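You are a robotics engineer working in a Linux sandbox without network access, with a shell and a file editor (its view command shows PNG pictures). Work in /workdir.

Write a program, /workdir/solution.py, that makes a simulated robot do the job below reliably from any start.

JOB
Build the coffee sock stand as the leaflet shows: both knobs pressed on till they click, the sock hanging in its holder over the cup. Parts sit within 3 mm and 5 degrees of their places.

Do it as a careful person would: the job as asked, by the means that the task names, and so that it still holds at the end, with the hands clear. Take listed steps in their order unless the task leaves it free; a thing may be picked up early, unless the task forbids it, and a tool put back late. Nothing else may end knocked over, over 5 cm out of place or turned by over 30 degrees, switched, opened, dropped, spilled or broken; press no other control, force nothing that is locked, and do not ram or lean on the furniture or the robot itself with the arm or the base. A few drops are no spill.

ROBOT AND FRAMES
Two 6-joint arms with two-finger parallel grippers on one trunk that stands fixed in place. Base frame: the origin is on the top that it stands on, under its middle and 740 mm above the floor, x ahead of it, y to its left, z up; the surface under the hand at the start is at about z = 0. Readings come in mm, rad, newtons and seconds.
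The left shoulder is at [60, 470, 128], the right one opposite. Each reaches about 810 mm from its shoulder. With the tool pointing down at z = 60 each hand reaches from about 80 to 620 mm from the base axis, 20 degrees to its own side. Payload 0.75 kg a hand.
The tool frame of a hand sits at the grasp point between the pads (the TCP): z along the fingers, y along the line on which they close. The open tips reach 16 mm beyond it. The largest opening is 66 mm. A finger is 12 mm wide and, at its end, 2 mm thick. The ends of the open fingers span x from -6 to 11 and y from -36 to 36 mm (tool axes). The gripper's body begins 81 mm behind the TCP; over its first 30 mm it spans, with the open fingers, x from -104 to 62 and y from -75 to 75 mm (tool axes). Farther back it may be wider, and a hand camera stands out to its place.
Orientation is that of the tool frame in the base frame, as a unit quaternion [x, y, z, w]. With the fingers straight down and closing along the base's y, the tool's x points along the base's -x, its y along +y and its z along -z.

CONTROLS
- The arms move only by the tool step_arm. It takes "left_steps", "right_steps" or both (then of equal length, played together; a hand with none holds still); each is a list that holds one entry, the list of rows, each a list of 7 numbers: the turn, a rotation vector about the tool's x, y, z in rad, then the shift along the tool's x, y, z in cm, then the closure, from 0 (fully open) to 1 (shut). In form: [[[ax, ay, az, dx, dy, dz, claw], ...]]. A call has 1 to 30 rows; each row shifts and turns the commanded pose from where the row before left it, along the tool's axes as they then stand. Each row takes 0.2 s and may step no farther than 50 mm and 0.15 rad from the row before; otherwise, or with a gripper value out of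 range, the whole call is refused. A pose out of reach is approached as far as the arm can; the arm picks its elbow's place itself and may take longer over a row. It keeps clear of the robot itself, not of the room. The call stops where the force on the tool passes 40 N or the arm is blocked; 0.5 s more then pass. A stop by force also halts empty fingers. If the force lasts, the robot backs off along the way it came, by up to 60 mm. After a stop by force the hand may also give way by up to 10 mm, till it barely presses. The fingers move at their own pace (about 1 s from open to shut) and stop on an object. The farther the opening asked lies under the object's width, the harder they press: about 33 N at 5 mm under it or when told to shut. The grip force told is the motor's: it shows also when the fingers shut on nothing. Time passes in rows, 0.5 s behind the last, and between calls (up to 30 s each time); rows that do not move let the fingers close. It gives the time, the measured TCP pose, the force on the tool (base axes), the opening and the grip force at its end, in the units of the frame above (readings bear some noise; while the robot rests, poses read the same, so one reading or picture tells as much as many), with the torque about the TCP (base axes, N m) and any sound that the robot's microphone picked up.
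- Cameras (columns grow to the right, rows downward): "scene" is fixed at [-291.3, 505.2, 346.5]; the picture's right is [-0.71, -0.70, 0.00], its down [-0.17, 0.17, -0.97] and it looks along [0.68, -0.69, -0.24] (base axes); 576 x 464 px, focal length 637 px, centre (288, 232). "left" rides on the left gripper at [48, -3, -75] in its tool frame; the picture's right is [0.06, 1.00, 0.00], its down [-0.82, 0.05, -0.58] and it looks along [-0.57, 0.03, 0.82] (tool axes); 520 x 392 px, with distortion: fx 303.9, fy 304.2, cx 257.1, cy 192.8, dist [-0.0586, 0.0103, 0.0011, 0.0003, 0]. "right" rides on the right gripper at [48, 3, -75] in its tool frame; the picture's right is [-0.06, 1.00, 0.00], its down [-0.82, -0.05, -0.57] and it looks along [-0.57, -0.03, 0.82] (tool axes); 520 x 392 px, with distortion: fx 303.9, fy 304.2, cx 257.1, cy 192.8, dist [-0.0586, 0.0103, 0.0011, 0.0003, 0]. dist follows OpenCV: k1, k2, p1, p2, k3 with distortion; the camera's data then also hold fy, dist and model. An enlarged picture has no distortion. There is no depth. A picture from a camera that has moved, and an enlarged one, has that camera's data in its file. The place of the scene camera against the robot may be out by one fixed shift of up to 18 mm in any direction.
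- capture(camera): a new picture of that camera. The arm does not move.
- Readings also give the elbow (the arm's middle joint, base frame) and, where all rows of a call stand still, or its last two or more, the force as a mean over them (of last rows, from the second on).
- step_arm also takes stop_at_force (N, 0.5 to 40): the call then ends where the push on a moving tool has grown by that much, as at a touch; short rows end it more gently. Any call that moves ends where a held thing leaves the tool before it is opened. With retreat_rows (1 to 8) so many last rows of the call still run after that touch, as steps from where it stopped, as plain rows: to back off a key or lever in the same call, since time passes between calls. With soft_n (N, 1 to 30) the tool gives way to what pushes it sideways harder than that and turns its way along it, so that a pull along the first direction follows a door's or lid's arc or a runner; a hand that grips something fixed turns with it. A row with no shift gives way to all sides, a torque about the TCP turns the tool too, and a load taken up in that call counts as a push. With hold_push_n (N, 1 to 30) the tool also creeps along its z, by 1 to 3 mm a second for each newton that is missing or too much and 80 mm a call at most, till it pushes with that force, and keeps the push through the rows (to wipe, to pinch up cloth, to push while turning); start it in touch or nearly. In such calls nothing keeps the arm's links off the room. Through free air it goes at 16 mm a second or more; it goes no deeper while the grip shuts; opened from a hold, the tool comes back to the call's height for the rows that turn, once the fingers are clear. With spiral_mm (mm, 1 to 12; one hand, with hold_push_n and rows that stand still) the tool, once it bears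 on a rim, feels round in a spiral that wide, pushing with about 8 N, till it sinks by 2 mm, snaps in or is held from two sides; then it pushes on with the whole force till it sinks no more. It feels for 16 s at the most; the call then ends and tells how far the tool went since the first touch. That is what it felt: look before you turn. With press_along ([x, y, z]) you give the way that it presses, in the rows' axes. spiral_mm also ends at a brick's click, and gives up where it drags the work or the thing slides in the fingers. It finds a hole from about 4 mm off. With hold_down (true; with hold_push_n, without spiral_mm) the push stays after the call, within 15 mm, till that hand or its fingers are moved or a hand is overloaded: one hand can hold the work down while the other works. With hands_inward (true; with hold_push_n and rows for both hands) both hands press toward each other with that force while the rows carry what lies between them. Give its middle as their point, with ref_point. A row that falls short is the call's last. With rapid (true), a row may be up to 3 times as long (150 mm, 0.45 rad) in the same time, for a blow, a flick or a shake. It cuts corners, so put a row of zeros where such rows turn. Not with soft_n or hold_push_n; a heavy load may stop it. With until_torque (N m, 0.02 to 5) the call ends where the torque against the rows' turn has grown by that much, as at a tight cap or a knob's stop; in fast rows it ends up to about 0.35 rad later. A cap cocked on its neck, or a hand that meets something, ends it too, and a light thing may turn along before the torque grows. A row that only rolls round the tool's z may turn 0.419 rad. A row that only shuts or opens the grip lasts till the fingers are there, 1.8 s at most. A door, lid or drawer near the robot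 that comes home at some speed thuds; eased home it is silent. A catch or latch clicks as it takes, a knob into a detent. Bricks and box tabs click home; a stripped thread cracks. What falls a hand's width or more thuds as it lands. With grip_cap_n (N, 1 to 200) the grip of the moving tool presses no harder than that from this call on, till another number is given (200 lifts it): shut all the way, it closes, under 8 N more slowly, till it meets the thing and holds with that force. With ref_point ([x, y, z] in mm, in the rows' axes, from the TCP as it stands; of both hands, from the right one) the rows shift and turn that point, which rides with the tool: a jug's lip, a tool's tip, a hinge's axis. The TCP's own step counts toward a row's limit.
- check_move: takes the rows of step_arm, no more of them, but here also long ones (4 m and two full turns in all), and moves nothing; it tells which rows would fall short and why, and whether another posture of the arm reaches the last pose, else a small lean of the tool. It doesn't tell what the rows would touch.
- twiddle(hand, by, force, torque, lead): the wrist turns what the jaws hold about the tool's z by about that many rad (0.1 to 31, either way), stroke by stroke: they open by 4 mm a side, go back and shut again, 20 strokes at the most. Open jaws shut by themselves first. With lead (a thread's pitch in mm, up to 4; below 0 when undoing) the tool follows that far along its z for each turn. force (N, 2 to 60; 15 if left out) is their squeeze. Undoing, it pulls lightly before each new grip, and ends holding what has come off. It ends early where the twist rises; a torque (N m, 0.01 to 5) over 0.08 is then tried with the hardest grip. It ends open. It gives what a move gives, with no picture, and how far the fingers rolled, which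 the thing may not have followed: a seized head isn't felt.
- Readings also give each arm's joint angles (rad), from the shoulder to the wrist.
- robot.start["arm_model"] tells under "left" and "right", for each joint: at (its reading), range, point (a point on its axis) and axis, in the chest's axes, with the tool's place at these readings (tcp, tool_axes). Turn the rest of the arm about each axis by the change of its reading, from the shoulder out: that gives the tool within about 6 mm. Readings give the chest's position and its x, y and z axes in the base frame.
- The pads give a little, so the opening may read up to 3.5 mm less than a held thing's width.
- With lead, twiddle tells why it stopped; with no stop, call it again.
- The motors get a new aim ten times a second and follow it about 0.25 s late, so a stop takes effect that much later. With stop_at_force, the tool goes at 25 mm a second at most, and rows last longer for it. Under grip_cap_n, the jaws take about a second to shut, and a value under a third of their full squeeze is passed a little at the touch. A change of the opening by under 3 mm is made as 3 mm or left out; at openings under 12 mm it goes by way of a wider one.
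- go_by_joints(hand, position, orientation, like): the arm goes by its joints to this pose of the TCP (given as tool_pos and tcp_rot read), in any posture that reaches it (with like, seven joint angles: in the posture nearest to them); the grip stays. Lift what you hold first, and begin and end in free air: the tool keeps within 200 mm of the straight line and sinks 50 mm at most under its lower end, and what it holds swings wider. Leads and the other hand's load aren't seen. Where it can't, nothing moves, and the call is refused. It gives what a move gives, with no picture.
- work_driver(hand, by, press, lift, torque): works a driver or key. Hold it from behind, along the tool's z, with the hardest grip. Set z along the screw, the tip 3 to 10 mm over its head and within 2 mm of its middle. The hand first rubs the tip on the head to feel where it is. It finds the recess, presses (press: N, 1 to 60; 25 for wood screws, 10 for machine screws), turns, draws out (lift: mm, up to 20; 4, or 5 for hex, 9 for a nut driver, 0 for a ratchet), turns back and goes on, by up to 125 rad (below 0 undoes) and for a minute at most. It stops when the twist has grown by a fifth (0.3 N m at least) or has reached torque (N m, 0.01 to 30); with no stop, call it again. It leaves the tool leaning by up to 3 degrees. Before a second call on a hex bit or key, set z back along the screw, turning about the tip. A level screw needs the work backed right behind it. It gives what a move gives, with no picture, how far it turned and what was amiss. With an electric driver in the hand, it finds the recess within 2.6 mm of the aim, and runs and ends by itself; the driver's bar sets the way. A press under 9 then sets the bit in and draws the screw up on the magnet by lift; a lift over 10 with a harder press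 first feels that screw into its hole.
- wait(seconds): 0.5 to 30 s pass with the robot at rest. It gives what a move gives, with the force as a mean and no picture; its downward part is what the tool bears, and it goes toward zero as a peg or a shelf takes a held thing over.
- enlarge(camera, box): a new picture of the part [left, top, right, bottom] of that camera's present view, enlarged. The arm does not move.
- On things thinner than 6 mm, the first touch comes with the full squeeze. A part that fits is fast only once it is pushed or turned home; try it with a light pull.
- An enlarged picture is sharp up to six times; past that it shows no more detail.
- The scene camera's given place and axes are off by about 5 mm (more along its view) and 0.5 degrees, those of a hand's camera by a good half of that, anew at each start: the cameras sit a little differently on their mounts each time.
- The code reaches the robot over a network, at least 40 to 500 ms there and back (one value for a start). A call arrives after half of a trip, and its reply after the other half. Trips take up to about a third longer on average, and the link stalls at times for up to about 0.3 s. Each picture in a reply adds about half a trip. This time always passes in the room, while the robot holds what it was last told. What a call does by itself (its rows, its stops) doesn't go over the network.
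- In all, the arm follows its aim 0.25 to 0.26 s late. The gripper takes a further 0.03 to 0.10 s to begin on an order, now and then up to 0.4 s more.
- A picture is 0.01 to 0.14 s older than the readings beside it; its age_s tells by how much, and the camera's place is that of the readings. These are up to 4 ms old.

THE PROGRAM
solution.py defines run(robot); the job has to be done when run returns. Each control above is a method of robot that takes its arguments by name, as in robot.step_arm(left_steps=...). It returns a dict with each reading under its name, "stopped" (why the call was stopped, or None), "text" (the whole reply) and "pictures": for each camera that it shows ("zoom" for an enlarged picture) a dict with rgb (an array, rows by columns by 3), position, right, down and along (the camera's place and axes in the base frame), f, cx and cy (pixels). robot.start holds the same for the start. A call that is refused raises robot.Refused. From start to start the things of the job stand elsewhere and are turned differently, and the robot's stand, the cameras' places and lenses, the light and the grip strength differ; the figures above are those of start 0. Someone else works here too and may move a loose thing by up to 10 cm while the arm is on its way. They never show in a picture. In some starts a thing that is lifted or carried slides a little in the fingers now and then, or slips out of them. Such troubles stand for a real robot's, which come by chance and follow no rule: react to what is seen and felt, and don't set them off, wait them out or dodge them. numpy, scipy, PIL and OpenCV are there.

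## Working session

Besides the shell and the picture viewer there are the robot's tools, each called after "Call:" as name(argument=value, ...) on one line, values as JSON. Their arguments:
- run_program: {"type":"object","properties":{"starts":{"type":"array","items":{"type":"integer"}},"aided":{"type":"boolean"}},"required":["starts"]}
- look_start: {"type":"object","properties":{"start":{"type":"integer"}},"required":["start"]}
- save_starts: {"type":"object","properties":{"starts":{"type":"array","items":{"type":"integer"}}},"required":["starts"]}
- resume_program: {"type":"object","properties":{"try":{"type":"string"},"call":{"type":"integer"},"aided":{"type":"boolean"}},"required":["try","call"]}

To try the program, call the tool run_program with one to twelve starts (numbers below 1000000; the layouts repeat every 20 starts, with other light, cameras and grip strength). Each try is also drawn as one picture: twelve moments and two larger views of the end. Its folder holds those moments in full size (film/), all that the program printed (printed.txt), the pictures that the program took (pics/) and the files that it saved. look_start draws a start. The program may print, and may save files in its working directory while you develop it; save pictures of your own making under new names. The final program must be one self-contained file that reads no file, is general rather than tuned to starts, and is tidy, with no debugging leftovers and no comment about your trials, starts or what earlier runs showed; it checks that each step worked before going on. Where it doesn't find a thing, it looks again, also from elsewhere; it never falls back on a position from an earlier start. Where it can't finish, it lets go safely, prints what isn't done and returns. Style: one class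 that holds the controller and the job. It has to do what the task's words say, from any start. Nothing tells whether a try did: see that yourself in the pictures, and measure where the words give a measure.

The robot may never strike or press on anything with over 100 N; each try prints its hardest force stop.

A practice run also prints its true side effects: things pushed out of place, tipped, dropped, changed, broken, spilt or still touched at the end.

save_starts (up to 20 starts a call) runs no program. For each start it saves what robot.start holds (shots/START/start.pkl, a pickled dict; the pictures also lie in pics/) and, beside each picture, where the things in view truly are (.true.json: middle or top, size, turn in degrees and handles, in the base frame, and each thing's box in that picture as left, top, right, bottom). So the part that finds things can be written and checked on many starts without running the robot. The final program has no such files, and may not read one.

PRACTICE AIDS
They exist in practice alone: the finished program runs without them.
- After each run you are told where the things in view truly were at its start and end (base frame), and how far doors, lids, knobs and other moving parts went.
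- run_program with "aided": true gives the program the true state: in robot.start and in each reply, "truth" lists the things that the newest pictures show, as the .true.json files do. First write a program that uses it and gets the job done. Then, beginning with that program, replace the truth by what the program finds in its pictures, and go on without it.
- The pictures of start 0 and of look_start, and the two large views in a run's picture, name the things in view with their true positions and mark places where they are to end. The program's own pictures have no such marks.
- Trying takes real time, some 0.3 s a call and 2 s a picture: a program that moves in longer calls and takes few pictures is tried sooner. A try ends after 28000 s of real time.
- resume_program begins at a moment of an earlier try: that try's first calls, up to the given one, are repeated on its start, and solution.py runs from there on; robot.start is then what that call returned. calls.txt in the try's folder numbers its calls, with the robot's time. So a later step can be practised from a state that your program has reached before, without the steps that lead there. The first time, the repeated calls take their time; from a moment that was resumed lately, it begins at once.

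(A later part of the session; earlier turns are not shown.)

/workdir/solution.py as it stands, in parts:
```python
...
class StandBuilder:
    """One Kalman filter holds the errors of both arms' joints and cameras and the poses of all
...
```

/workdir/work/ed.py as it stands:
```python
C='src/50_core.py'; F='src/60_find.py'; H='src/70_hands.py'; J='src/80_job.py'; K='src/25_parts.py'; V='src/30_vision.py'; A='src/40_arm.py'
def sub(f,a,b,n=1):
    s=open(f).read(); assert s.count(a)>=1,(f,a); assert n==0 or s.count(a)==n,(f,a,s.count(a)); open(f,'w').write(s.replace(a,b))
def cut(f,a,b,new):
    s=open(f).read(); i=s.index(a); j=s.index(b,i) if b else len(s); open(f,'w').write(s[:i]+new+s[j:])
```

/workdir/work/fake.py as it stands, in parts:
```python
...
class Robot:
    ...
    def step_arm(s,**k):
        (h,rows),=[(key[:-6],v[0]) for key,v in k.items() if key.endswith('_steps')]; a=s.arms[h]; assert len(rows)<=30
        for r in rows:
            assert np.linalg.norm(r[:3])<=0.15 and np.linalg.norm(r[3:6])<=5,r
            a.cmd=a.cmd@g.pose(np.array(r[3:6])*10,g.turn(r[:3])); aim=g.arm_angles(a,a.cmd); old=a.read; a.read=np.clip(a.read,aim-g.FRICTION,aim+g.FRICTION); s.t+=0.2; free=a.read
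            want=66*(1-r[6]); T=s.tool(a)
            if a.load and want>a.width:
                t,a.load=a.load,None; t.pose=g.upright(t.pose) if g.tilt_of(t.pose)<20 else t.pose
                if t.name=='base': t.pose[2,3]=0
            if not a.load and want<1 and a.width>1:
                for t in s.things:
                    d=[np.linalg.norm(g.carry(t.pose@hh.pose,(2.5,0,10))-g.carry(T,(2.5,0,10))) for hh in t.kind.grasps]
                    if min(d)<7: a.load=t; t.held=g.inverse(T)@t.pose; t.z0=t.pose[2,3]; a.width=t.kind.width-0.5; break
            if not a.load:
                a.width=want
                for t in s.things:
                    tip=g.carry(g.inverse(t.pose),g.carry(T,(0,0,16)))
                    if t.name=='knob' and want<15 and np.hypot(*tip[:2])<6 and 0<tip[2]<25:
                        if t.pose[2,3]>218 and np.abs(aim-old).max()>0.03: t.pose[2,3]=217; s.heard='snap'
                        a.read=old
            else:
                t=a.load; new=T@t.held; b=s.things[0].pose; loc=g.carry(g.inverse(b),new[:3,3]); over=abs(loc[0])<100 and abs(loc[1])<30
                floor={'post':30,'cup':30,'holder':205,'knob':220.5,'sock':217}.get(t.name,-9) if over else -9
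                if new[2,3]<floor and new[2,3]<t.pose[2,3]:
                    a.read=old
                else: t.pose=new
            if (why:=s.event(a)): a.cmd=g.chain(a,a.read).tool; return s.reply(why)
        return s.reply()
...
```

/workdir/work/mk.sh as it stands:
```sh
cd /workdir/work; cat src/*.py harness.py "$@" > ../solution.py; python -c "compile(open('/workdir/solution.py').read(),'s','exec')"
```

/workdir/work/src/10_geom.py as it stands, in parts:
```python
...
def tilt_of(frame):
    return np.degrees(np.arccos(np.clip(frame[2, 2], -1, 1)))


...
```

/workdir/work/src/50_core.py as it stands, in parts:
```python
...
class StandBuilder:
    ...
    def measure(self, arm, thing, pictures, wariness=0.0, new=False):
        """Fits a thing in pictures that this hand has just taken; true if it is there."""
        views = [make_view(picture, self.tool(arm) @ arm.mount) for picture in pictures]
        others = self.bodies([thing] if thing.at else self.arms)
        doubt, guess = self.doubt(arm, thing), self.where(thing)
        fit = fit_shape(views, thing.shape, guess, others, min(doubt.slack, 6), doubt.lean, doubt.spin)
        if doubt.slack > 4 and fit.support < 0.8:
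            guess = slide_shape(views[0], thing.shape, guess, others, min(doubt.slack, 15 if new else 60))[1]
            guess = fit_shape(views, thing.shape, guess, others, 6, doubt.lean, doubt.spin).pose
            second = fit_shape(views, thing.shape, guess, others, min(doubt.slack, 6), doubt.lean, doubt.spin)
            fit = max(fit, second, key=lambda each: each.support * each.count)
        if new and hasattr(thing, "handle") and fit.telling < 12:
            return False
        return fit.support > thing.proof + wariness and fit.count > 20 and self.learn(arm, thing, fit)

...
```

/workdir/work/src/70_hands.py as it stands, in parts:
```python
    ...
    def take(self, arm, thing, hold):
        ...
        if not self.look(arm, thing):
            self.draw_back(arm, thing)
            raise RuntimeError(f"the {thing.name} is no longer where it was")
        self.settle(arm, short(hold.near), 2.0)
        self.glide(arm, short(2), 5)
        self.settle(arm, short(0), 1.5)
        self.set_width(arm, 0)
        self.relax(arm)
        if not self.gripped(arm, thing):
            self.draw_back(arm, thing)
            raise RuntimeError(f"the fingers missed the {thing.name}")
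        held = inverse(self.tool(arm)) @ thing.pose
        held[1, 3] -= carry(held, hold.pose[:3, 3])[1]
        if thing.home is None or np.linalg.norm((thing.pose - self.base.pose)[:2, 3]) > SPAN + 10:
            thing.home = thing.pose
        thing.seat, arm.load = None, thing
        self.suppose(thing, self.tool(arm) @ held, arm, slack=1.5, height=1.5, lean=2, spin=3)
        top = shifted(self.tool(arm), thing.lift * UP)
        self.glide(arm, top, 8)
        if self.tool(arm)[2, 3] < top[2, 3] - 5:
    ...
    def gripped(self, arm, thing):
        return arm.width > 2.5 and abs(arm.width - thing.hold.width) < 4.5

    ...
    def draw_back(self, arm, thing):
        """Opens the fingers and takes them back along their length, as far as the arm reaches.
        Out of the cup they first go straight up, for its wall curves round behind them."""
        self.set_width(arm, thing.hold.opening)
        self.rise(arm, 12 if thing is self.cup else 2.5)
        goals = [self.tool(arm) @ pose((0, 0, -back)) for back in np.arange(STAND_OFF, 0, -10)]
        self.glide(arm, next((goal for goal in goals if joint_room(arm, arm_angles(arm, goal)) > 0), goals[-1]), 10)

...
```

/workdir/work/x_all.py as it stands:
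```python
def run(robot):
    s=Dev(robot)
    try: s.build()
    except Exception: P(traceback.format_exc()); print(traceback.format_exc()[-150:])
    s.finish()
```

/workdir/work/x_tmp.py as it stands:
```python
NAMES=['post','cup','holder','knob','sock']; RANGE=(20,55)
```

```bash
cd /workdir/work; cat src/80_job.py; cat harness.py
```

```text
    # ----- the job -----

    def place(self, seat):
        """Where a part is to rest: its place on the base, shifted as the parts that guide it are."""
        base = upright(self.base.pose) @ pose(yaw=0 if abs(wrap(yaw_of(self.base.pose) - WORK_TURN)) < 90 else 180)
        goal, guides = base @ seat.pose, [each for each in seat.on if each.name == seat.on[0].name and each.seat]
        for guide in guides:
            level = UP * (seat.pose[2, 3] - guide.seat.pose[2, 3])
            goal = shifted(goal, (carry(guide.pose, level) - carry(base @ guide.seat.pose, level)) / len(guides))
        return goal

    def misfit(self, thing, seat):
        """How far a thing is beside and over its place (mm), and how far it leans and is turned (degrees)."""
        off = inverse(self.place(seat)) @ self.where(thing)
        spin = 0.0 if thing.spins == AROUND else abs(wrap(yaw_of(off), 360 / len(thing.spins)))
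        return Bag(beside=np.hypot(off[0, 3], off[1, 3]), over=np.max((carry(off, seat.keys) - seat.keys)[:, 2]),
                   lean=tilt_of(off), spin=spin)

    def sits(self, thing, seat, leniency=1.0):
        misfit, leeway = self.misfit(thing, seat), 4.5 if seat.snug else 1.8
        return max(misfit.beside / leeway, misfit.over / 2.8, misfit.lean / 4, misfit.spin / 3) < leniency

    def zone(self, thing, seat, frames):
        """The points that matter of a part in these poses and of what it is to rest on."""
        points = np.vstack([carry(frame, thing.skin) for frame in frames] + [self.outline(each) for each in seat.on])
        return points[np.linalg.norm(points[:, None] - carry(self.place(seat), seat.keys), axis=2).min(1) < seat.zone]

    def inspect(self, thing, seat, leniency):
        """Measures a part against what it rests on, with each free hand's camera; true if it sits well."""
        seen = False
        self.loosen(thing, 1, 1, 1, 2)
        for arm in self.free_arms(thing.pose[:3, 3]):
            self.park(self.other(arm))
            zone = self.zone(thing, seat, [thing.pose])
            if self.take_view(arm, zone, [thing, *seat.on], seat.distance, seat.dip + 10, self.bearing(arm, seat)):
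                picture = self.picture(arm, around(zone, 10))
                seen |= [self.follow(arm, each, [picture]) for each in (*seat.on, thing)][-1]
        return seen and self.sits(thing, seat, leniency)

    def bearing(self, arm, seat):
        """From how far aside this hand is to look at a place: along the handle, if the part has one."""
        place = self.place(seat)
        return wrap(yaw_of(place) - heading(place[:3, 3] - arm.shoulder), 180) if seat.pose[0, 1] else 0.0

    def line_up(self, arm, seat, goal, zone):
        """Brings the load just over its place, with the other hand looking on from two sides."""
        thing, eye, zoom = arm.load, self.other(arm), around(zone, 10)
        view, bearing = (eye, zone, [thing, *seat.on], seat.distance, seat.dip), self.bearing(eye, seat)
        self.take_view(*view, -20 * np.sign(bearing), keep_off=35)
        seen = any([self.watch(hand, seat.on, zoom) for hand in (eye, arm)])
        if not seen or not all(each is self.base or self.sits(each, each.seat, 2.5) for each in seat.on):
            self.stand_in_doubt = True
            raise RuntimeError(f"the place for the {thing.name} is not as it should be")
        self.glide(arm, goal(thing.entry + HOVER), 8)
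        for hand in (arm, eye):
            self.watch(hand, [*seat.on, thing], zoom)
        if self.take_view(*view, bearing, keep_off=35, anew=True):
            self.watch(eye, [*seat.on, thing], zoom)
        self.feed(arm, goal(thing.entry), carry(thing.pose, seat.keys), -6, 6)

    def insert(self, arm, seat, goal, zone):
        """Lowers the load into its place, first just past the rim; true if it is seen to have gone in.
        Where the other hand loses sight of it, its own hand has to see it all the more clearly."""
        thing, eye, zoom = arm.load, self.other(arm), around(zone, 10)
        self.line_up(arm, seat, goal, zone)
        wariness = 0.14 if self.watch(eye, [thing], zoom) else 0.0

        def seen_below(height):
            self.loosen(thing, 0.3, 1.0, 0.3, 0.3)
            seen = self.watch(eye, [thing], zoom) or self.watch(arm, [thing], zoom, wariness)
            return seen and self.misfit(thing, seat).over < height

        self.feed(arm, goal(thing.entry), carry(thing.pose, seat.keys), min(thing.entry - 0.5, 8), seat.push)
        if not seen_below(max(thing.entry - 3.5, 4)) or self.misfit(thing, seat).beside > 5.5:
            return False
        to_go = self.misfit(thing, seat).over - seat.loose
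        if to_go < 4:
            return True
        if to_go > 8:
            self.glide(arm, goal(seat.loose + 1), 4)
        self.sink(arm, self.misfit(thing, seat).over - seat.loose + 1.5, 5)
        return seen_below(seat.loose + 6)

    def lift_off(self, arm, seat, goal):
        """Raises a load that has landed on a rim. It is straightened first, for cocked it would
        take the part beneath it along."""
        thing = arm.load
        self.relax(arm)
        for _ in range(3):
            misfit = self.misfit(thing, seat)
            if misfit.lean < 3 or misfit.beside > 8:
                break
            self.glide(arm, goal(misfit.over + 3), 4)
            self.look(arm, thing)
        self.glide(arm, shifted(self.tool(arm), (thing.entry + 25 - self.misfit(thing, seat).over) * UP), 8)

    def seat_load(self, arm, seat, spin):
        """Puts the load into its place and lets it go; if it lands on a rim, lifts it and aims anew."""
        thing, eye = arm.load, self.other(arm)

        def over(height):
            return shifted(self.place(seat) @ pose(yaw=spin), height * UP)

        def goal(height):
            return over(height) @ inverse(thing.pose)

        self.travel(arm, goal(seat.rise))
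        for _ in range(6):
            if not self.check_hold(arm):
                return self.put_back(arm)
            zone = self.zone(thing, seat, [over(0), over(thing.entry + HOVER)])
            if self.insert(arm, seat, goal, zone):
                break
            self.lift_off(arm, seat, goal)
        else:
            raise RuntimeError(f"the {thing.name} does not go into its place")
        self.let_go(arm, over(seat.loose))
        self.loosen(thing, 0.5, 2, 1, 1)
        self.watch(eye, seat.on, around(zone, 10))
        if self.watch(eye, [thing], around(zone, 10)) and seat.snug and not seat.loose and self.sits(thing, seat):
            thing.seat = seat

    def awaits_press(self, thing, seat):
        misfit = self.misfit(thing, seat)
        return seat.loose and misfit.beside < 4 and misfit.over < thing.entry - 2 and misfit.lean < 12

    def pick_up(self, thing, seat):
        """Takes a part with a grasp that brings it to its place, or else sets it down better turned."""
        goals = [self.place(seat) @ pose(yaw=spin) for spin in thing.spins]
        plan = self.plan(thing, thing.pose, goals, seat.rise)
        first = self.stop_over(thing, goals, seat.rise) if plan.cost > 7 else Bag(total=np.inf)
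        if first.total + 2 < plan.cost:
            self.take(first.arm, thing, first.hold)
            self.set_down(first.arm, first.goal)
        elif plan.cost < np.inf:
            self.take(plan.arm, thing, plan.hold)
        else:
            raise RuntimeError(f"no way to take the {thing.name} to its place")

    def bring(self, arm, seat):
        """Takes the load to its place, or puts it back if it no longer sits in the hand so that it gets there."""
        thing = arm.load
        tools = {spin: self.place(seat) @ pose(yaw=spin) @ inverse(thing.pose) for spin in thing.spins}
        cost, spin = min((min(effort(arm, tool, seat.rise), 99)
                          + min(self.risk(arm, thing, tool, seat.rise, thing.hold.opening), 15), spin)
                         for spin, tool in tools.items())
        if cost < 99:
            self.seat_load(arm, seat, spin)
        else:
            self.put_back(arm)

    def install(self, thing, seat):
        """One try at bringing a part to its place, from wherever it is. A part with play is to sit
        well in the middle; only after many tries will the edge of what is allowed do."""
        leniency = 1.0 if seat.snug else np.interp(thing.tries, (4, 10), (1.0, ALLOWED))
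        for arm in self.arms:
            if arm.load and arm.load is not thing:
                self.put_back(arm)
        if not thing.arm:
            self.locate(thing)
            if self.misfit(thing, seat).beside < 8 and self.inspect(thing, seat, leniency) and not seat.loose:
                thing.seat = seat
            elif not self.awaits_press(thing, seat):
                self.heard = ""
                self.pick_up(thing, seat)
        if thing.arm:
            self.bring(thing.arm, seat)
        if self.awaits_press(thing, seat):
            self.press_home(thing, seat)
        for arm in self.arms:
            self.park(arm)

    def board_gap(self, frame):
        """How far the base would be from the boards if it stood there."""
        points = carry(frame, self.base.skin) * [1, 1, 0] + UP * BOARD_TOP / 2
        return min(distances(board.shape, board.pose, points).min() for board in self.boards)

    def set_base(self, base, seat):
        """One try at sliding the base between the boards, to where both hands reach all round it."""
        if base.arm:
            self.lower(base.arm, pose(self.where(base)[:3, 3] * [1, 1, 0], yaw=yaw_of(self.where(base))))
        self.locate(base)
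        start = pose(base.pose[:3, 3] * [1, 1, 0], yaw=yaw_of(base.pose))
        yaw = yaw_of(start) + wrap(WORK_TURN - yaw_of(start), 180)
        goal = max((pose((WORK_AHEAD, y, 0), yaw=yaw) for y in range(-160, 161, 5)), key=self.board_gap)
        if np.abs(carry(start, base.skin) - carry(goal, base.skin)).max() < 18:
            base.seat = seat
            return
        vias = [start[:3, 3], *(goal[:3, 3] + (x, y, 0) for x in (0, -40, 40, 80, 120) for y in range(-30, 31, 10))]
        routes = [[start, pose(via, start[:3, :3]), pose(via, goal[:3, :3]), goal] for via in vias]

        def cost(route):
            frames = [frame for a, b in zip(route, route[1:]) for frame in line(a, b, 20.0)]
            return sum(0.5 + max(0.0, 12 - self.board_gap(frame)) ** 2 / 20 for frame in frames)

        route = min(routes, key=cost)
        plan = self.plan(base, base.pose, [goal], base.lift)
        if plan.cost == np.inf:
            raise RuntimeError("no way to move the base")
        self.take(plan.arm, base, plan.hold)
        for last, stop in zip(route, route[1:]):
            if not np.allclose(last, stop):
                self.glide(plan.arm, shifted(stop, base.lift * UP) @ plan.hold.pose, 12)
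                self.loosen(base, 2, 2, 2, 6)
                self.check_hold(plan.arm)
        self.lower(plan.arm, goal)

    def check_stand(self):
        """Finds the base anew, and sees whether the parts on it are still in their places."""
        parts = [thing for thing, _ in self.steps[1:] if thing.seat]
        before = self.place(self.steps[0][1])
        self.loosen(self.base, 3, 0.5, 0.3, 2)
        self.locate(self.base)
        move = self.place(self.steps[0][1]) @ inverse(before)
        for thing in parts:
            self.suppose(thing, move @ thing.pose, slack=3, height=1, lean=1, spin=3)
        covered = {id(each) for thing in parts for each in thing.seat.on}
        for thing in parts:
            if id(thing) not in covered and not thing.seat.loose and not self.inspect(thing, thing.seat, ALLOWED):
                thing.seat = None
        if not parts:
            self.base.seat = None
        self.stand_in_doubt = False

    def leaflet(self):
        """The leaflet's steps: each part with its place on the base and what it rests on."""
        def seat(place, on, rise, zone, keys=((0, 0, 0),), yaw=0.0, **special):
            usual = dict(push=8.0, snug=True, loose=0.0, distance=220.0, dip=35.0)
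            return Bag(pose=pose(place, yaw=yaw), on=on, rise=rise, zone=zone, keys=np.array(keys, float),
                       **{**usual, **special})

        top, ends = BASE_TOP + POST_SHOULDER, (SPAN, -SPAN)
        return [(self.base, seat((0, 0, 0), [], 0, 0)),
                *((post, seat((x, 0, BASE_TOP), [self.base], 43, 70, [(0, 0, -TENON)]))
                  for post, x in zip(self.posts, ends)),
                (self.cup, seat((0, 0, BASE_TOP), [self.base], 31, 85, yaw=HANDLE_TURN, push=4.5, snug=False, dip=50)),
                (self.holder, seat((0, 0, top), self.posts, 50, 52, [(x, 0, 0) for x in ends], distance=250, dip=38)),
                *((knob, seat((x, 0, top + HOLDER_THICK), [post, self.holder], 38, 52, loose=2.0, distance=190, dip=24))
                  for knob, post, x in zip(self.knobs, self.posts, ends)),
                (self.sock, seat((0, 0, top + HOLDER_THICK), [self.holder], 122, 105, yaw=HANDLE_TURN,
                                 push=4.0, snug=False, distance=250))]

    def attempt(self, step, *details):
        """Runs a step; true if it went without a mishap. After one, the arms are brought to order."""
        try:
            step(*details)
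            return True
        except (RuntimeError, ValueError, self.robot.Refused) as trouble:
            print(f"Mishap: {trouble}")
            if step != self.recover:
                self.attempt(self.recover)
            return False

    def build(self):
        """Works through the leaflet, always at the first step that is not done, and checks the whole at the end."""
        for arm in self.arms:
            self.attempt(self.stand_back, arm)
        if not any(self.attempt(self.survey) for _ in range(3)):
            return
        self.steps = self.leaflet()
        while left := [(thing, seat) for thing, seat in self.steps if not thing.seat]:
            thing, seat = left[0]
            thing.tries += 1
            if thing.tries > 14:
                return
            if self.stand_in_doubt:
                self.attempt(self.check_stand)
            else:
                self.attempt(self.set_base if thing is self.base else self.install, thing, seat)
            if all(thing.seat for thing, _ in self.steps):
                self.attempt(self.check_stand)

    def finish(self):
        """Puts down whatever is still held, brings the hands clear, and tells how the job stands."""
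        for arm in self.arms:
            for _ in range(2):
                if arm.load:
                    self.attempt(self.put_back, arm)
            for step in (self.lower, self.let_go):
                if arm.load:
                    self.attempt(step, arm, arm.load.home)
        for arm in self.arms:
            self.attempt(self.park, arm)
        undone = [thing.name for thing in self.things if not thing.carries and not thing.seat]
        print("Not done: " + ", ".join(undone) + " not in place." if undone else "The stand is built.")


def run(robot):
    builder = StandBuilder(robot)
    builder.build()
    builder.finish()

# ======================= development harness =======================
import sys, pickle, time, traceback, json
np.set_printoptions(precision=1,suppress=True,linewidth=220)
LOG=open('log.txt','w',buffering=1)
def P(*a): print(*a,file=LOG)
def truth_poses(things):
    out={}
    for t in things or []:
        if 'size' not in t: continue
        c=np.array(t['centre'],float); n=t['name']; y=t['yaw']
        if n=='sock stand base': out['base']=pose(c-[0,0,18],yaw=y)
        if n=='turned post': out.setdefault('posts',[]).append(pose(c-[0,0,91],yaw=y))
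        if n=='post knob': out.setdefault('knobs',[]).append(pose(c-[0,0,13.8],yaw=y))
        if n=='sock holder': out['holder']=pose(c-[0,0,6],yaw=y)
        if n=='little enamel cup': out['cup']=pose(c-[0,0,29]-18.5*direction(y),yaw=y)
        if n=='coffee sock': out['sock']=pose(c+[0,0,39]-33.5*direction(y),yaw=y)
        if n=='post board': out['pboard']=pose(c*[1,1,0],yaw=y)
        if n=='sock board': out['sboard']=pose(c*[1,1,0],yaw=y)
    return out
def fmt(T): return '(%.1f %.1f %.1f) y%.1f t%.1f'%(*T[:3,3],yaw_of(T),tilt_of(T))
class Spy:
    def __init__(s,robot): s.r=robot; s.start=robot.start; s.n=0; s.all=[]; s.truth=robot.start.get('truth')
    def __getattr__(s,name):
        if name=='Refused': return s.r.Refused
        def call(**kw):
            r=getattr(s.r,name)(**kw); s.n+=1
            if r.get('truth'): s.truth=r['truth']; s.all.append((s.n,r['truth']))
            return r
        return call
FITS=[]; _fit_shape=fit_shape
def fit_shape(views,*a,**k):
    f=_fit_shape(views,*a,**k); f.views=views; FITS.append(f); del FITS[:-3]
    f.good=np.concatenate([(np.abs(e.miss)<1.2)&(e.score>0.15) for e in f.found]) if f.found else []
    return f
class Dev(StandBuilder):
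    keep=True
    def __init__(s,robot): s.kept=[]; s.sent=[]; super().__init__(Spy(robot))
    def measure(s,arm,thing,pictures,*a,**k):
        t=time.time(); before=s.where(thing); d=s.doubt(arm,thing); FITS.clear(); ok=super().measure(arm,thing,pictures,*a,**k); f=max(FITS[0],FITS[-1],key=lambda e:e.support*e.count); vars(thing).setdefault('name','fingers')
        tr=[ (x['centre'],x['yaw'],x['tilt']) for x in s.robot.truth or [] if thing.name.split()[0] in x['name'] and 'size' in x and 'board' not in x['name'] and np.linalg.norm(np.array(x['centre'][:2])-s.where(thing)[:2,3])<45 and (thing.name.split()[0]!='post' or 'knob' not in x['name']) and (thing.name!='sock' or 'coffee' in x['name'])]
        off=getattr(f,'off',np.zeros(6))
        P('#%d %s %s %s s%.2f n%d sl%.0f su%.0f'%(s.robot.n,arm.name[0].upper(),thing.name,'ok' if ok else 'FAIL',f.support,f.count,d.slack,getattr(f,'surprise',-1)),np.degrees(off[:3]),off[3:],'->',fmt(s.where(thing)),*['T(%d %d %d %d %d)'%(*c,y,tl) for c,y,tl in tr])
        ims=[]
        for v in f.views:
            im=np.ascontiguousarray(v.rgb[:,:,::-1].clip(0,255).astype('uint8')); i=0
            for e in getattr(f,'found',[]):
                n=len(e.pixels)
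                if e.view is v:
                    for p,g in zip(e.pixels,f.good[i:i+n]): cv2.circle(im,tuple((p*16).astype(int)),10,(0,255,0) if g else (255,0,255),-1,cv2.LINE_AA,4)
                i+=n
            ims.append(im)
        cv2.imwrite('m%03d_%s_%s.jpg'%(s.robot.n,arm.name[0],thing.name.replace(' ','')),np.hstack(ims))
        if s.keep: s.kept.append(dict(read={a.name:a.read for a in s.arms},n=s.robot.n,arm=arm.name,name=thing.name,pics=pictures,cam=f.views[0].frame,before=before,fit=f.pose,after=s.where(thing),ok=ok,support=f.support,tool={a.name:s.tool(a) for a in s.arms},width={a.name:a.width for a in s.arms},held=bool(thing.arm)))
        return ok
    def learn(s,arm,thing,fit): s.fit=fit; return super().learn(arm,thing,fit)
    def update(s,slopes,miss,noise):
        su=miss@np.linalg.solve(slopes@s.cover@slopes.T+noise,miss)
        if len(miss)==6: s.fit.surprise,s.fit.off=su,miss
        else: P('LAY su%.0f'%su,np.degrees(miss[:2]),'%.1f'%miss[2])
        return super().update(slopes,miss,noise)
    def send(s,arm,aims,**o):
        try: super().send(arm,aims,**o)
        finally:
            r=s.reply; s.sent.append((arm.name,arm.aim.copy(),arm.read.copy(),arm.force.copy(),r[arm.name+'_wrist_torque'],chain(arm,arm.read)))
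            if not getattr(s,'told',0) and 'click' in r['text']: s.told=1; P(r['text'])
            extra=[(k,v) for k,v in r.items() if not k.startswith(('left','right','chest','time','truth','pictures','text','stopped'))]
            P('  #%d t%.0f %s %d %s'%(s.robot.n,r['time_s'],arm.name[0],len(aims),'<'.join([f.name for f in traceback.extract_stack()[::-1] if f.name not in('send','steer')][:1])),s.tool(arm)[:3,3],'lag',((arm.aim-arm.read)*1000).round().astype(int),'F',arm.force.round().astype(int),'w',arm.width,extra or '',o or '','STOP '+str(r['stopped']) if r['stopped'] else '')
    def spot(s,arm,thing,picture,*a):
        t=time.time(); s.views=getattr(s,'views',[])
        if not any(v['pic'] is picture for v in s.views):
            s.views.append(dict(pic=picture,arm=arm.name,n=s.robot.n,cam=s.tool(arm)@arm.mount,tool={a.name:s.tool(a) for a in s.arms},width={a.name:a.width for a in s.arms})); cv2.imwrite('v%03d.png'%s.robot.n,picture['rgb'][:,:,::-1])
        super().spot(arm,thing,picture,*a); P('SPOT',thing.name,thing.found,'%.1fs'%(time.time()-t))
    def misfit(s,thing,seat):
        m=super().misfit(thing,seat); off=carry(s.where(thing),seat.keys)-carry(s.place(seat),seat.keys)
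        P('MISFIT',thing.name,{k:round(float(v),1) for k,v in vars(m).items()},off.ravel()); return m
    def plan(s,thing,*a,**k):
        t=time.time(); p=super().plan(thing,*a,**k)
        if traceback.extract_stack()[-2].name=='stop_over': return p
        if p.cost<np.inf:
            d=lambda T:'az %.0f dip %.0f'%(heading(T[:3,2]),np.degrees(np.arcsin(np.clip(-T[2,2],-1,1))))
            P('PLAN',thing.name,p.arm.name,'cost %.1f'%p.cost,d(a[0]@p.hold.pose),arm_angles(p.arm,a[0]@p.hold.pose),d(p.goal@p.hold.pose),arm_angles(p.arm,p.goal@p.hold.pose),'%.1fs'%(time.time()-t))
        else: P('PLAN',thing.name,'none','%.1fs'%(time.time()-t))
        return p
    def attempt(s,step,*a):
        n=sum(bool(t.seat) for t in s.things)
        if step.__name__=='recover':
            try: step()
            except (RuntimeError,s.robot.Refused) as e: P('TROUBLE in recover',e)
            return
        if step.__name__ not in('park','stand_back'): s.save('%d'%s.robot.n,n)
        def wrapped(*a):
            try: step(*a)
            except (RuntimeError,s.robot.Refused):
                P('TROUBLE',traceback.format_exc().strip().split('\n')[-1].replace('RuntimeError: ','').replace('; the commanded pose is now the measured one',''),'>'.join([f.name for f in traceback.extract_tb(sys.exc_info()[2])][1:])); raise
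        return super().attempt(wrapped,*a)
    def save(s,tag,n):
        d={k:v for k,v in vars(s).items() if k not in('robot','kept','sent','fit','reply','views')}
        pickle.dump(d,open('state_%s.pkl'%tag,'wb')); P('=== SAVED',n,'call',s.robot.n)
    def state(s):
        for a in s.arms: P(a.name,'offset',np.degrees(a.offset),'wob',np.degrees(a.wobble),'sh',a.shoulder,'mount',a.mount[:3,3])
        for t in s.things: P('   ',t.name,fmt(s.where(t)))
    def finish(s):
        super().finish(); s.state()
        pickle.dump(s.robot.all,open('truth.pkl','wb')); P('DONE' if s.steps and all(t.seat for t,_ in s.steps) else 'NOT DONE')
        pickle.dump(s.sent,open('sent.pkl','wb')); pickle.dump(getattr(s,'views',[]),open('views.pkl','wb'))
        if s.keep: pickle.dump(s.kept,open('kept.pkl','wb'))
```

```bash
cd /workdir/work; sed -i 's/a.width=t.kind.width-0.5/a.width=t.kind.grasps[int(np.argmin(d))].width-0.5/' fake.py; sh mk.sh x_all.py; nproc
export OMP_NUM_THREADS=1
(timeout 550 python fake.py 8 > /tmp/f8.txt 2>&1 &
timeout 550 python fake.py 2 > /tmp/f2.txt 2>&1 &
timeout 550 python fake.py 28 drop:cup:25:1 > /tmp/f28.txt 2>&1 &
timeout 550 python fake.py 3 drop:cup:25:2 > /tmp/f3.txt 2>&1 & wait); tail -n 12 /tmp/f8.txt /tmp/f2.txt /tmp/f28.txt /tmp/f3.txt
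```

```text
2
==> /tmp/f8.txt <==
The stand is built.
calls 567 time 506 base [234. -48.   0.] 19
  post [-75.3   0.1  31. ] -150 0.0;  post [75.3  0.1 31. ] -165 0.0;  knob [-75.4  -1.5 217. ] -15 0.0;  knob [ 75.6  -1.5 217. ] -15 0.0;  cup [ 0.   1.  30.2] -65 0.0;  holder [  0.    0.1 206.9] 0 0.0;  sock [  0.3   0.6 218.6] -64 0.0;
==> /tmp/f2.txt <==
The stand is built.
calls 551 time 493 base [234.  -6.   0.] 19
  post [-75.1  -0.   31. ] -165 0.0;  post [75.5  0.1 31. ] -165 0.0;  knob [-75.3  -1.7 217. ] -15 0.0;  knob [ 75.8  -1.6 217. ] 0 0.0;  cup [-0.   1.1 30.2] -65 0.0;  holder [  0.2   0.  207. ] 0 0.0;  sock [  0.5   0.5 218.6] -65 0.0;
==> /tmp/f28.txt <==

==> /tmp/f3.txt <==
EVENT drop:cup:25:2 214
Mishap: the left arm was stopped: the held thing left the tool
The stand is built.
calls 607 time 547 base [236. -61.   0.] -161
  post [75.  -0.1 30.9] 10 0.0;  post [-75.   -0.1  31. ] 10 0.0;  knob [-74.9   1.4 217. ] 100 0.0;  knob [ 75.5   1.4 217. ] 96 0.0;  cup [-0.  -0.9 30.3] 115 0.0;  holder [ -0.   -0.2 206.9] 180 0.0;  sock [ -0.3  -0.7 218.6] 116 0.0;
```

```bash
cd /workdir/work; grep -v "^  #" /tmp/fk28/log.txt | tail -n 30 | cut -c1-200; echo ======; grep -v "^  #" /tmp/fk3/log.txt | sed -n '/TROUBLE/,$p' | head -40 | cut -c1-200
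```

```text
MISFIT cup {'beside': 188.7, 'over': 11.1, 'lean': 94.6, 'spin': 143.4} [-27.9 186.6  11.1]
MISFIT cup {'beside': 188.7, 'over': 11.1, 'lean': 94.6, 'spin': 143.4} [-27.9 186.6  11.1]
PLAN cup none 0.4s
#276 L cup ok s0.57 n272 sl9 su5 [ 1.1 -4.   1.7] [ 0.7 -1.4 -2.4] -> (207.0 143.7 40.4) y97.6 t94.1
#278 L cup FAIL s0.44 n197 sl6 su-1 [0. 0. 0.] [0. 0. 0.] -> (207.0 143.7 40.4) y97.6 t94.1
#278 L cup FAIL s0.44 n195 sl7 su-1 [0. 0. 0.] [0. 0. 0.] -> (207.0 143.7 40.4) y97.6 t94.1
#278 L cup FAIL s0.43 n193 sl20 su-1 [0. 0. 0.] [0. 0. 0.] -> (207.0 143.7 40.4) y97.6 t94.1
#278 L cup FAIL s0.43 n193 sl20 su-1 [0. 0. 0.] [0. 0. 0.] -> (207.0 143.7 40.4) y97.6 t94.1
TROUBLE the cup is no longer where it was install>pick_up>take
=== SAVED 3 call 286
#289 L cup ok s0.71 n273 sl7 su6 [-1.7 -4.5  1.4] [ 0.3 -0.2 -1.4] -> (206.9 143.7 40.5) y97.4 t93.7
MISFIT cup {'beside': 188.0, 'over': 10.6, 'lean': 93.7, 'spin': 143.6} [-27.3 186.1  10.6]
MISFIT cup {'beside': 188.0, 'over': 10.6, 'lean': 93.7, 'spin': 143.6} [-27.3 186.1  10.6]
PLAN cup none 0.4s
#292 L cup ok s0.76 n330 sl7 su2 [-0.2 -0.8  0.9] [ 1.  -0.3  0.8] -> (207.4 143.8 40.8) y97.5 t93.5
#294 L cup ok s0.76 n313 sl5 su2 [-0.  -1.5  0.7] [ 0.  -0.4 -0.2] -> (207.5 143.7 40.8) y97.6 t93.2
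TROUBLE the fingers missed the cup install>pick_up>take
=== SAVED 3 call 308
#311 L cup ok s0.70 n272 sl7 su5 [-1.2 -3.5  0.8] [-0.  -0.3 -1.7] -> (207.4 143.7 40.8) y97.4 t93.0
MISFIT cup {'beside': 188.0, 'over': 10.9, 'lean': 93.0, 'spin': 143.7} [-26.8 186.1  10.9]
MISFIT cup {'beside': 188.0, 'over': 10.9, 'lean': 93.0, 'spin': 143.7} [-26.8 186.1  10.9]
PLAN cup none 0.4s
#314 L cup ok s0.77 n329 sl6 su1 [-0.  -0.2  0.5] [ 0.7 -0.4  0.5] -> (207.6 143.7 40.8) y97.5 t93.0
#316 L cup ok s0.75 n313 sl4 su1 [ 0.1 -1.   0.5] [ 0.1 -0.4 -0.4] -> (207.7 143.6 40.8) y97.5 t92.8
TROUBLE the fingers missed the cup install>pick_up>take
=== SAVED 3 call 330
#333 L cup ok s0.71 n273 sl7 su4 [-1.2 -3.3  0.8] [-0.1 -0.3 -1.8] -> (207.6 143.6 40.7) y97.4 t92.7
MISFIT cup {'beside': 187.9, 'over': 10.9, 'lean': 92.7, 'spin': 143.6} [-26.6 186.1  10.9]
MISFIT cup {'beside': 187.9, 'over': 10.9, 'lean': 92.7, 'spin': 143.6} [-26.6 186.1  10.9]
PLAN cup none 0.4s
======
TROUBLE the left arm was stopped: the held thing left the tool install>pick_up>take>glide>steer>send>send
=== SAVED 3 call 225
#229 L cup FAIL s0.05 n30 sl18 su-1 [0. 0. 0.] [0. 0. 0.] -> (287.7 132.8 9.9) y-124.1 t0.0 T(278 119 39 -124 0)
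#229 L cup FAIL s0.05 n30 sl19 su-1 [0. 0. 0.] [0. 0. 0.] -> (287.7 132.8 9.9) y-124.1 t0.0 T(278 119 39 -124 0)
#229 L cup FAIL s0.17 n55 sl26 su-1 [0. 0. 0.] [0. 0. 0.] -> (287.7 132.8 9.9) y-124.1 t0.0 T(278 119 39 -124 0)
#229 L cup FAIL s0.15 n57 sl26 su-1 [0. 0. 0.] [0. 0. 0.] -> (287.7 132.8 9.9) y-124.1 t0.0 T(278 119 39 -124 0)
#232 L cup FAIL s0.07 n29 sl19 su-1 [0. 0. 0.] [0. 0. 0.] -> (287.7 132.8 9.9) y-124.1 t0.0 T(278 119 39 -124 0)
#232 L cup FAIL s0.07 n28 sl19 su-1 [0. 0. 0.] [0. 0. 0.] -> (287.7 132.8 9.9) y-124.1 t0.0 T(278 119 39 -124 0)
#232 L cup FAIL s0.07 n28 sl27 su-1 [0. 0. 0.] [0. 0. 0.] -> (287.7 132.8 9.9) y-124.1 t0.0 T(278 119 39 -124 0)
#232 L cup FAIL s0.07 n31 sl27 su-1 [0. 0. 0.] [0. 0. 0.] -> (287.7 132.8 9.9) y-124.1 t0.0 T(278 119 39 -124 0)
#236 L cup ok s1.00 n462 sl121 su0 [-0. -0.  0.] [-0.  0.  0.] -> (287.8 133.0 39.2) y164.7 t90.0 T(278 119 39 -124 0)
SPOT cup True 9.9s
LAY su0 [-0.  0.] -0.2
#239 L cup ok s1.00 n460 sl10 su0 [ 0.  0. -0.] [ 0.  -0.3  0.2] -> (287.8 132.8 39.2) y164.7 t90.0 T(278 119 39 -124 0)
MISFIT cup {'beside': 202.0, 'over': 9.5, 'lean': 90.0, 'spin': 149.4} [ 53.4 194.9   9.5]
MISFIT cup {'beside': 202.0, 'over': 9.5, 'lean': 90.0, 'spin': 149.4} [ 53.4 194.9   9.5]
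PLAN cup none 2.0s
#243 L cup ok s1.00 n480 sl9 su0 [-0.1  0.1 -0.1] [ 0.  -0.3 -0. ] -> (287.9 132.7 39.2) y164.7 t90.0 T(278 119 39 -124 0)
#245 L cup ok s0.99 n426 sl6 su0 [-0.  0. -0.] [-0.  -0.1 -0.1] -> (287.9 132.6 39.1) y164.7 t90.0 T(278 119 39 -124 0)
#252 L cup ok s1.00 n222 sl9 su0 [-0. -0. -0.] [-0.1 -0.1 -0.1] -> (287.8 132.6 74.1) y164.6 t90.0 T(278 119 39 -124 0)
#256 L cup ok s1.00 n222 sl4 su0 [-0. -0. -0.] [ 0.  0. -0.] -> (290.1 151.6 45.0) y110.7 t0.0 T(278 119 39 -124 0)
MISFIT cup {'beside': 222.9, 'over': -19.7, 'lean': 0.0, 'spin': 156.6} [ 55.1 216.  -19.7]
=== SAVED 3 call 268
#271 L cup ok s1.00 n348 sl14 su0 [0. 0. 0.] [ 0.5  0.2 -1.6] -> (289.8 154.3 9.8) y110.7 t0.0 T(278 119 39 -124 0)
MISFIT cup {'beside': 223.3, 'over': -19.9, 'lean': 0.0, 'spin': 156.7} [ 55.3 216.4 -19.9]
MISFIT cup {'beside': 223.3, 'over': -19.9, 'lean': 0.0, 'spin': 156.7} [ 55.3 216.4 -19.9]
PLAN cup left cost 3.2 az 71 dip 55 [-1.1 -0.8  1.2  0.4  1.6 -2.4] az -86 dip 55 [-1.3 -1.   1.4 -0.3  0.6  0.4] 1.7s
#276 L cup ok s1.00 n336 sl9 su1 [ 0.1 -0.1  0. ] [-0.3 -0.  -2.2] -> (289.7 154.0 9.3) y110.7 t0.1 T(278 119 39 -124 0)
#278 L cup ok s1.00 n270 sl6 su0 [ 0.1 -0.1  0.1] [ 0.1  0.6 -0.8] -> (289.7 154.1 9.2) y110.7 t0.1 T(278 119 39 -124 0)
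#285 L cup ok s1.00 n220 sl10 su0 [ 0. -0.  0.] [ 0.   0.3 -0.6] -> (289.7 154.1 43.6) y110.7 t0.1 T(278 119 39 -124 0)
#289 L cup ok s1.00 n221 sl4 su0 [-0. -0.  0.] [ 0.1 -0.2 -0.1] -> (234.4 -62.2 60.4) y-46.0 t0.0
#292 R base ok s0.99 n298 sl7 su0 [ 0.  0. -0.] [ 0.1  0.1 -0.1] -> (234.5 -62.0 -0.2) y-160.9 t0.0
#293 L base ok s0.97 n35 sl7 su0 [ 0.1 -0.  -0.2] [-0.2  0.1  0.1] -> (234.5 -62.0 -0.2) y-161.0 t0.0
#295 L base ok s0.94 n44 sl4 su0 [ 0.1  0.1 -0.1] [0.  0.  0.1] -> (234.5 -62.0 -0.2) y-161.0 t0.0
#295 L cup ok s1.00 n164 sl3 su0 [ 0.  0. -0.] [ 0.  -0.1 -0.1] -> (234.5 -62.1 50.7) y-46.0 t0.0
#296 R base ok s0.99 n285 sl3 su0 [0. 0. 0.] [ 0.1  0.1 -0.1] -> (234.5 -62.0 -0.2) y-161.0 t0.0
#296 R cup ok s0.99 n270 sl4 su0 [-0.  -0.1  0.2] [ 0.1  0.2 -0.3] -> (234.5 -62.1 50.7) y-45.8 t0.0
#299 R base ok s0.98 n241 sl9 su0 [-0.   0.  -0.1] [-0.   0.1 -0.1] -> (234.5 -62.0 -0.2) y-161.0 t0.0
#299 R cup ok s1.00 n277 sl3 su0 [-0. -0.  0.] [ 0. -0. -0.] -> (234.5 -62.1 50.7) y-45.8 t0.0
#304 R cup ok s1.00 n275 sl4 su0 [-0.1 -0.   0. ] [-0.   0.  -0.1] -> (234.8 -62.9 41.3) y-45.9 t0.5
```

```bash
cd /workdir/work; grep -v "^  #" /tmp/fk28/log.txt | sed -n '/TROUBLE/,$p' | head -36 | cut -c1-200; ls /tmp/fk28/*cup* | tail -n 22
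```

```text
TROUBLE the left arm was stopped: the held thing left the tool install>pick_up>take>glide>steer>send>send
=== SAVED 3 call 256
#260 L cup FAIL s0.22 n66 sl18 su-1 [0. 0. 0.] [0. 0. 0.] -> (267.6 150.8 9.9) y105.1 t0.0 T(262 168 39 105 0)
#260 L cup FAIL s0.19 n58 sl19 su-1 [0. 0. 0.] [0. 0. 0.] -> (267.6 150.8 9.9) y105.1 t0.0 T(262 168 39 105 0)
#260 L cup FAIL s0.22 n66 sl26 su-1 [0. 0. 0.] [0. 0. 0.] -> (267.6 150.8 9.9) y105.1 t0.0 T(262 168 39 105 0)
#260 L cup FAIL s0.21 n64 sl26 su-1 [0. 0. 0.] [0. 0. 0.] -> (267.6 150.8 9.9) y105.1 t0.0 T(262 168 39 105 0)
#263 L cup FAIL s0.09 n37 sl19 su-1 [0. 0. 0.] [0. 0. 0.] -> (267.6 150.8 9.9) y105.1 t0.0 T(262 168 39 105 0)
#263 L cup FAIL s0.09 n38 sl19 su-1 [0. 0. 0.] [0. 0. 0.] -> (267.6 150.8 9.9) y105.1 t0.0 T(262 168 39 105 0)
#263 L cup FAIL s0.24 n93 sl27 su-1 [0. 0. 0.] [0. 0. 0.] -> (267.6 150.8 9.9) y105.1 t0.0 T(262 168 39 105 0)
#263 L cup FAIL s0.26 n97 sl27 su-1 [0. 0. 0.] [0. 0. 0.] -> (267.6 150.8 9.9) y105.1 t0.0 T(262 168 39 105 0)
#267 L cup FAIL s0.96 n417 sl121 su-1 [0. 0. 0.] [0. 0. 0.] -> (267.7 150.6 38.7) y96.9 t90.0 T(262 168 39 105 0)
#268 L cup FAIL s0.97 n410 sl121 su-1 [0. 0. 0.] [0. 0. 0.] -> (267.7 150.5 38.6) y96.9 t90.0 T(262 168 39 105 0)
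#269 L cup FAIL s0.31 n121 sl121 su-1 [0. 0. 0.] [0. 0. 0.] -> (187.5 175.4 40.0) y50.8 t80.1
#270 L cup ok s0.79 n279 sl121 su18 [-27.5 -18.5 -15.8] [-14.    8.2   7.5] -> (207.6 144.6 41.5) y97.8 t95.2
SPOT cup True 18.0s
LAY su1 [ 0.2 -5.2] -2.5
#273 L cup ok s0.68 n246 sl12 su9 [-1.4 -5.6  1.6] [-0.7 -0.5 -1.7] -> (206.4 144.3 41.0) y97.3 t94.6
MISFIT cup {'beside': 188.7, 'over': 11.1, 'lean': 94.6, 'spin': 143.4} [-27.9 186.6  11.1]
MISFIT cup {'beside': 188.7, 'over': 11.1, 'lean': 94.6, 'spin': 143.4} [-27.9 186.6  11.1]
PLAN cup none 0.4s
#276 L cup ok s0.57 n272 sl9 su5 [ 1.1 -4.   1.7] [ 0.7 -1.4 -2.4] -> (207.0 143.7 40.4) y97.6 t94.1
#278 L cup FAIL s0.44 n197 sl6 su-1 [0. 0. 0.] [0. 0. 0.] -> (207.0 143.7 40.4) y97.6 t94.1
#278 L cup FAIL s0.44 n195 sl7 su-1 [0. 0. 0.] [0. 0. 0.] -> (207.0 143.7 40.4) y97.6 t94.1
#278 L cup FAIL s0.43 n193 sl20 su-1 [0. 0. 0.] [0. 0. 0.] -> (207.0 143.7 40.4) y97.6 t94.1
#278 L cup FAIL s0.43 n193 sl20 su-1 [0. 0. 0.] [0. 0. 0.] -> (207.0 143.7 40.4) y97.6 t94.1
TROUBLE the cup is no longer where it was install>pick_up>take
=== SAVED 3 call 286
#289 L cup ok s0.71 n273 sl7 su6 [-1.7 -4.5  1.4] [ 0.3 -0.2 -1.4] -> (206.9 143.7 40.5) y97.4 t93.7
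MISFIT cup {'beside': 188.0, 'over': 10.6, 'lean': 93.7, 'spin': 143.6} [-27.3 186.1  10.6]
MISFIT cup {'beside': 188.0, 'over': 10.6, 'lean': 93.7, 'spin': 143.6} [-27.3 186.1  10.6]
PLAN cup none 0.4s
#292 L cup ok s0.76 n330 sl7 su2 [-0.2 -0.8  0.9] [ 1.  -0.3  0.8] -> (207.4 143.8 40.8) y97.5 t93.5
#294 L cup ok s0.76 n313 sl5 su2 [-0.  -1.5  0.7] [ 0.  -0.4 -0.2] -> (207.5 143.7 40.8) y97.6 t93.2
TROUBLE the fingers missed the cup install>pick_up>take
=== SAVED 3 call 308
#311 L cup ok s0.70 n272 sl7 su5 [-1.2 -3.5  0.8] [-0.  -0.3 -1.7] -> (207.4 143.7 40.8) y97.4 t93.0
/tmp/fk28/m030_l_cup.jpg
/tmp/fk28/m232_l_cup.jpg
/tmp/fk28/m237_l_cup.jpg
/tmp/fk28/m239_l_cup.jpg
/tmp/fk28/m260_l_cup.jpg
/tmp/fk28/m263_l_cup.jpg
/tmp/fk28/m267_l_cup.jpg
/tmp/fk28/m268_l_cup.jpg
/tmp/fk28/m269_l_cup.jpg
/tmp/fk28/m270_l_cup.jpg
/tmp/fk28/m273_l_cup.jpg
/tmp/fk28/m276_l_cup.jpg
/tmp/fk28/m278_l_cup.jpg
/tmp/fk28/m289_l_cup.jpg
/tmp/fk28/m292_l_cup.jpg
/tmp/fk28/m294_l_cup.jpg
/tmp/fk28/m311_l_cup.jpg
/tmp/fk28/m314_l_cup.jpg
/tmp/fk28/m316_l_cup.jpg
/tmp/fk28/m333_l_cup.jpg
```

```bash
cd /workdir/work; python - <<'E'
import cv2,numpy as np
ims=[cv2.resize(cv2.imread('/tmp/fk28/m%d_l_cup.jpg'%n),(520,392)) for n in (267,270,273,292)]
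cv2.imwrite('g.png',np.vstack([np.hstack(ims[:2]),np.hstack(ims[2:])]))
E
```

```text
(no output)
```

View /workdir/work/g.png

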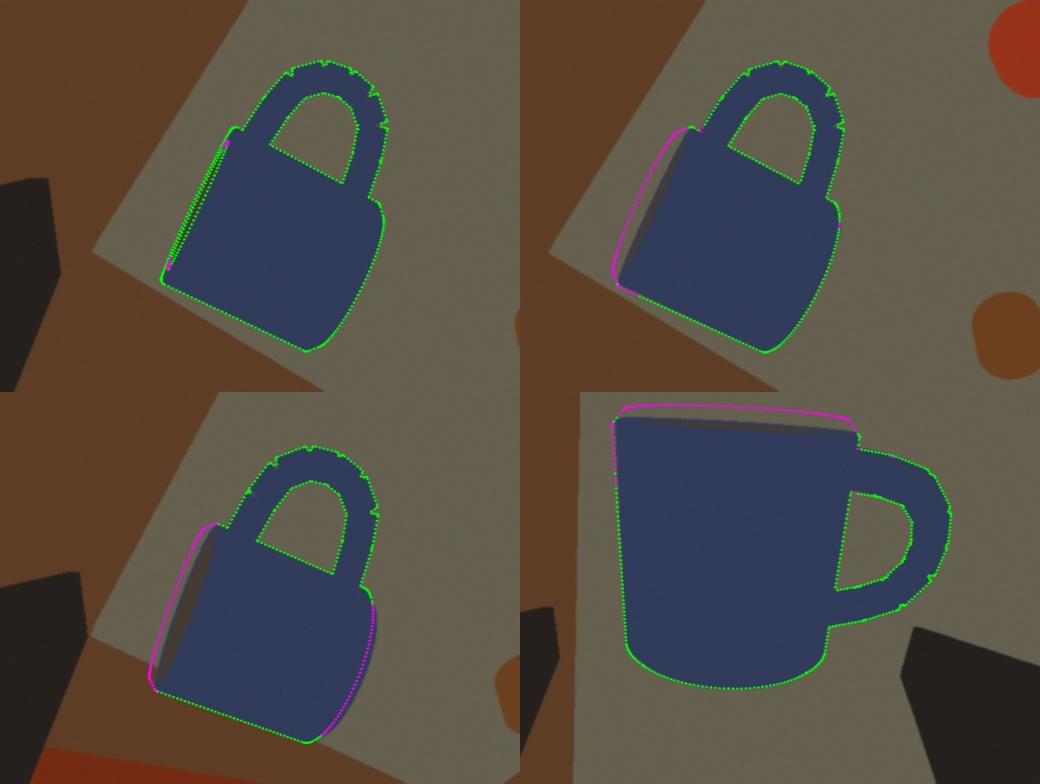

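```bash
cd /workdir/work; python - <<'E'
from ed import *
sub(C,'if new and hasattr(thing, "handle") and fit.telling < 12:','if new and hasattr(thing, "handle") and tilt_of(fit.pose) < 45 and fit.telling < 12:')
sub(H,'''        if not self.gripped(arm, thing):
            self.draw_back(arm, thing)
''','''        if not self.gripped(arm, thing):
            thing.missed = tilt_of(thing.pose) > 45
            self.draw_back(arm, thing)
''')
E
sh mk.sh x_all.py; export OMP_NUM_THREADS=1
(timeout 550 python fake.py 28 drop:cup:25:1 > /tmp/f28.txt 2>&1 &
timeout 550 python fake.py 5 drop:cup:25:2 drop:knob:20:1 > /tmp/f5.txt 2>&1 & wait); tail -n 12 /tmp/f28.txt /tmp/f5.txt
```

```text
==> /tmp/f28.txt <==
EVENT drop:cup:25:1 244
Mishap: the left arm was stopped: the held thing left the tool
The stand is built.
calls 637 time 574 base [233. -43.   0.] 19
  post [-75.2   0.   31. ] -150 0.0;  post [75.  0. 31.] -165 0.0;  knob [-75.4  -1.6 217. ] -15 0.0;  knob [ 75.3  -1.6 217. ] 0 0.0;  cup [-0.   1.  30.2] -65 0.0;  holder [ -0.    0.1 206.9] 0 0.0;  sock [  0.2   0.6 218.6] -64 0.0;
==> /tmp/f5.txt <==
EVENT drop:cup:25:2 212
Mishap: the left arm was stopped: the held thing left the tool
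EVENT drop:knob:20:1 397
Mishap: the left arm was stopped: the held thing left the tool
Mishap: the knob is no longer where it was
The stand is built.
calls 643 time 582 base [233. -62.   0.] -161
  post [75.   0.1 31. ] 15 0.0;  post [-75.4  -0.   31. ] 15 0.0;  knob [-75.2   1.6 217. ] 136 0.0;  knob [ 75.3   1.6 217. ] 24 0.0;  cup [-0.  -1.  30.3] 115 0.0;  holder [ -0.2   0.  207. ] 180 0.0;  sock [ -0.5  -0.6 218.7] 116 0.0;
```

```bash
cd /workdir/work; cat x_tmp2.py; echo ----; cat > x_cup.py <<'E'

_leaflet=StandBuilder.leaflet
StandBuilder.leaflet=lambda self: _leaflet(self)[:4]
E
printf "\nNAMES=['cup']; RANGE=(70,130)\n" > x_tmp.py; sh mk.sh x_all.py x_tmp.py x_cup.py x_drop.py; tail -n 50 ../solution.py | head -20
```

```text
class Dev(Dev):
    def attempt(s,step,*a):
        if step.__name__=='install' and (a[0] is s.holder or s.cup.missed and s.cup.tries>3): raise KeyError('enough')
        return super().attempt(step,*a)
----
    def finish(s):
        super().finish(); s.state()
        pickle.dump(s.robot.all,open('truth.pkl','wb')); P('DONE' if s.steps and all(t.seat for t,_ in s.steps) else 'NOT DONE')
        pickle.dump(s.sent,open('sent.pkl','wb')); pickle.dump(getattr(s,'views',[]),open('views.pkl','wb'))
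        if s.keep: pickle.dump(s.kept,open('kept.pkl','wb'))
def run(robot):
    s=Dev(robot)
    try: s.build()
    except Exception: P(traceback.format_exc()); print(traceback.format_exc()[-150:])
    s.finish()

NAMES=['cup']; RANGE=(70,130)

_leaflet=StandBuilder.leaflet
StandBuilder.leaflet=lambda self: _leaflet(self)[:4]
# experiment: the harness opens the fingers once on chosen parts, part way through the carry
_take=StandBuilder.take
DROP={}
def take(self,arm,thing,hold):
    if not DROP:
```

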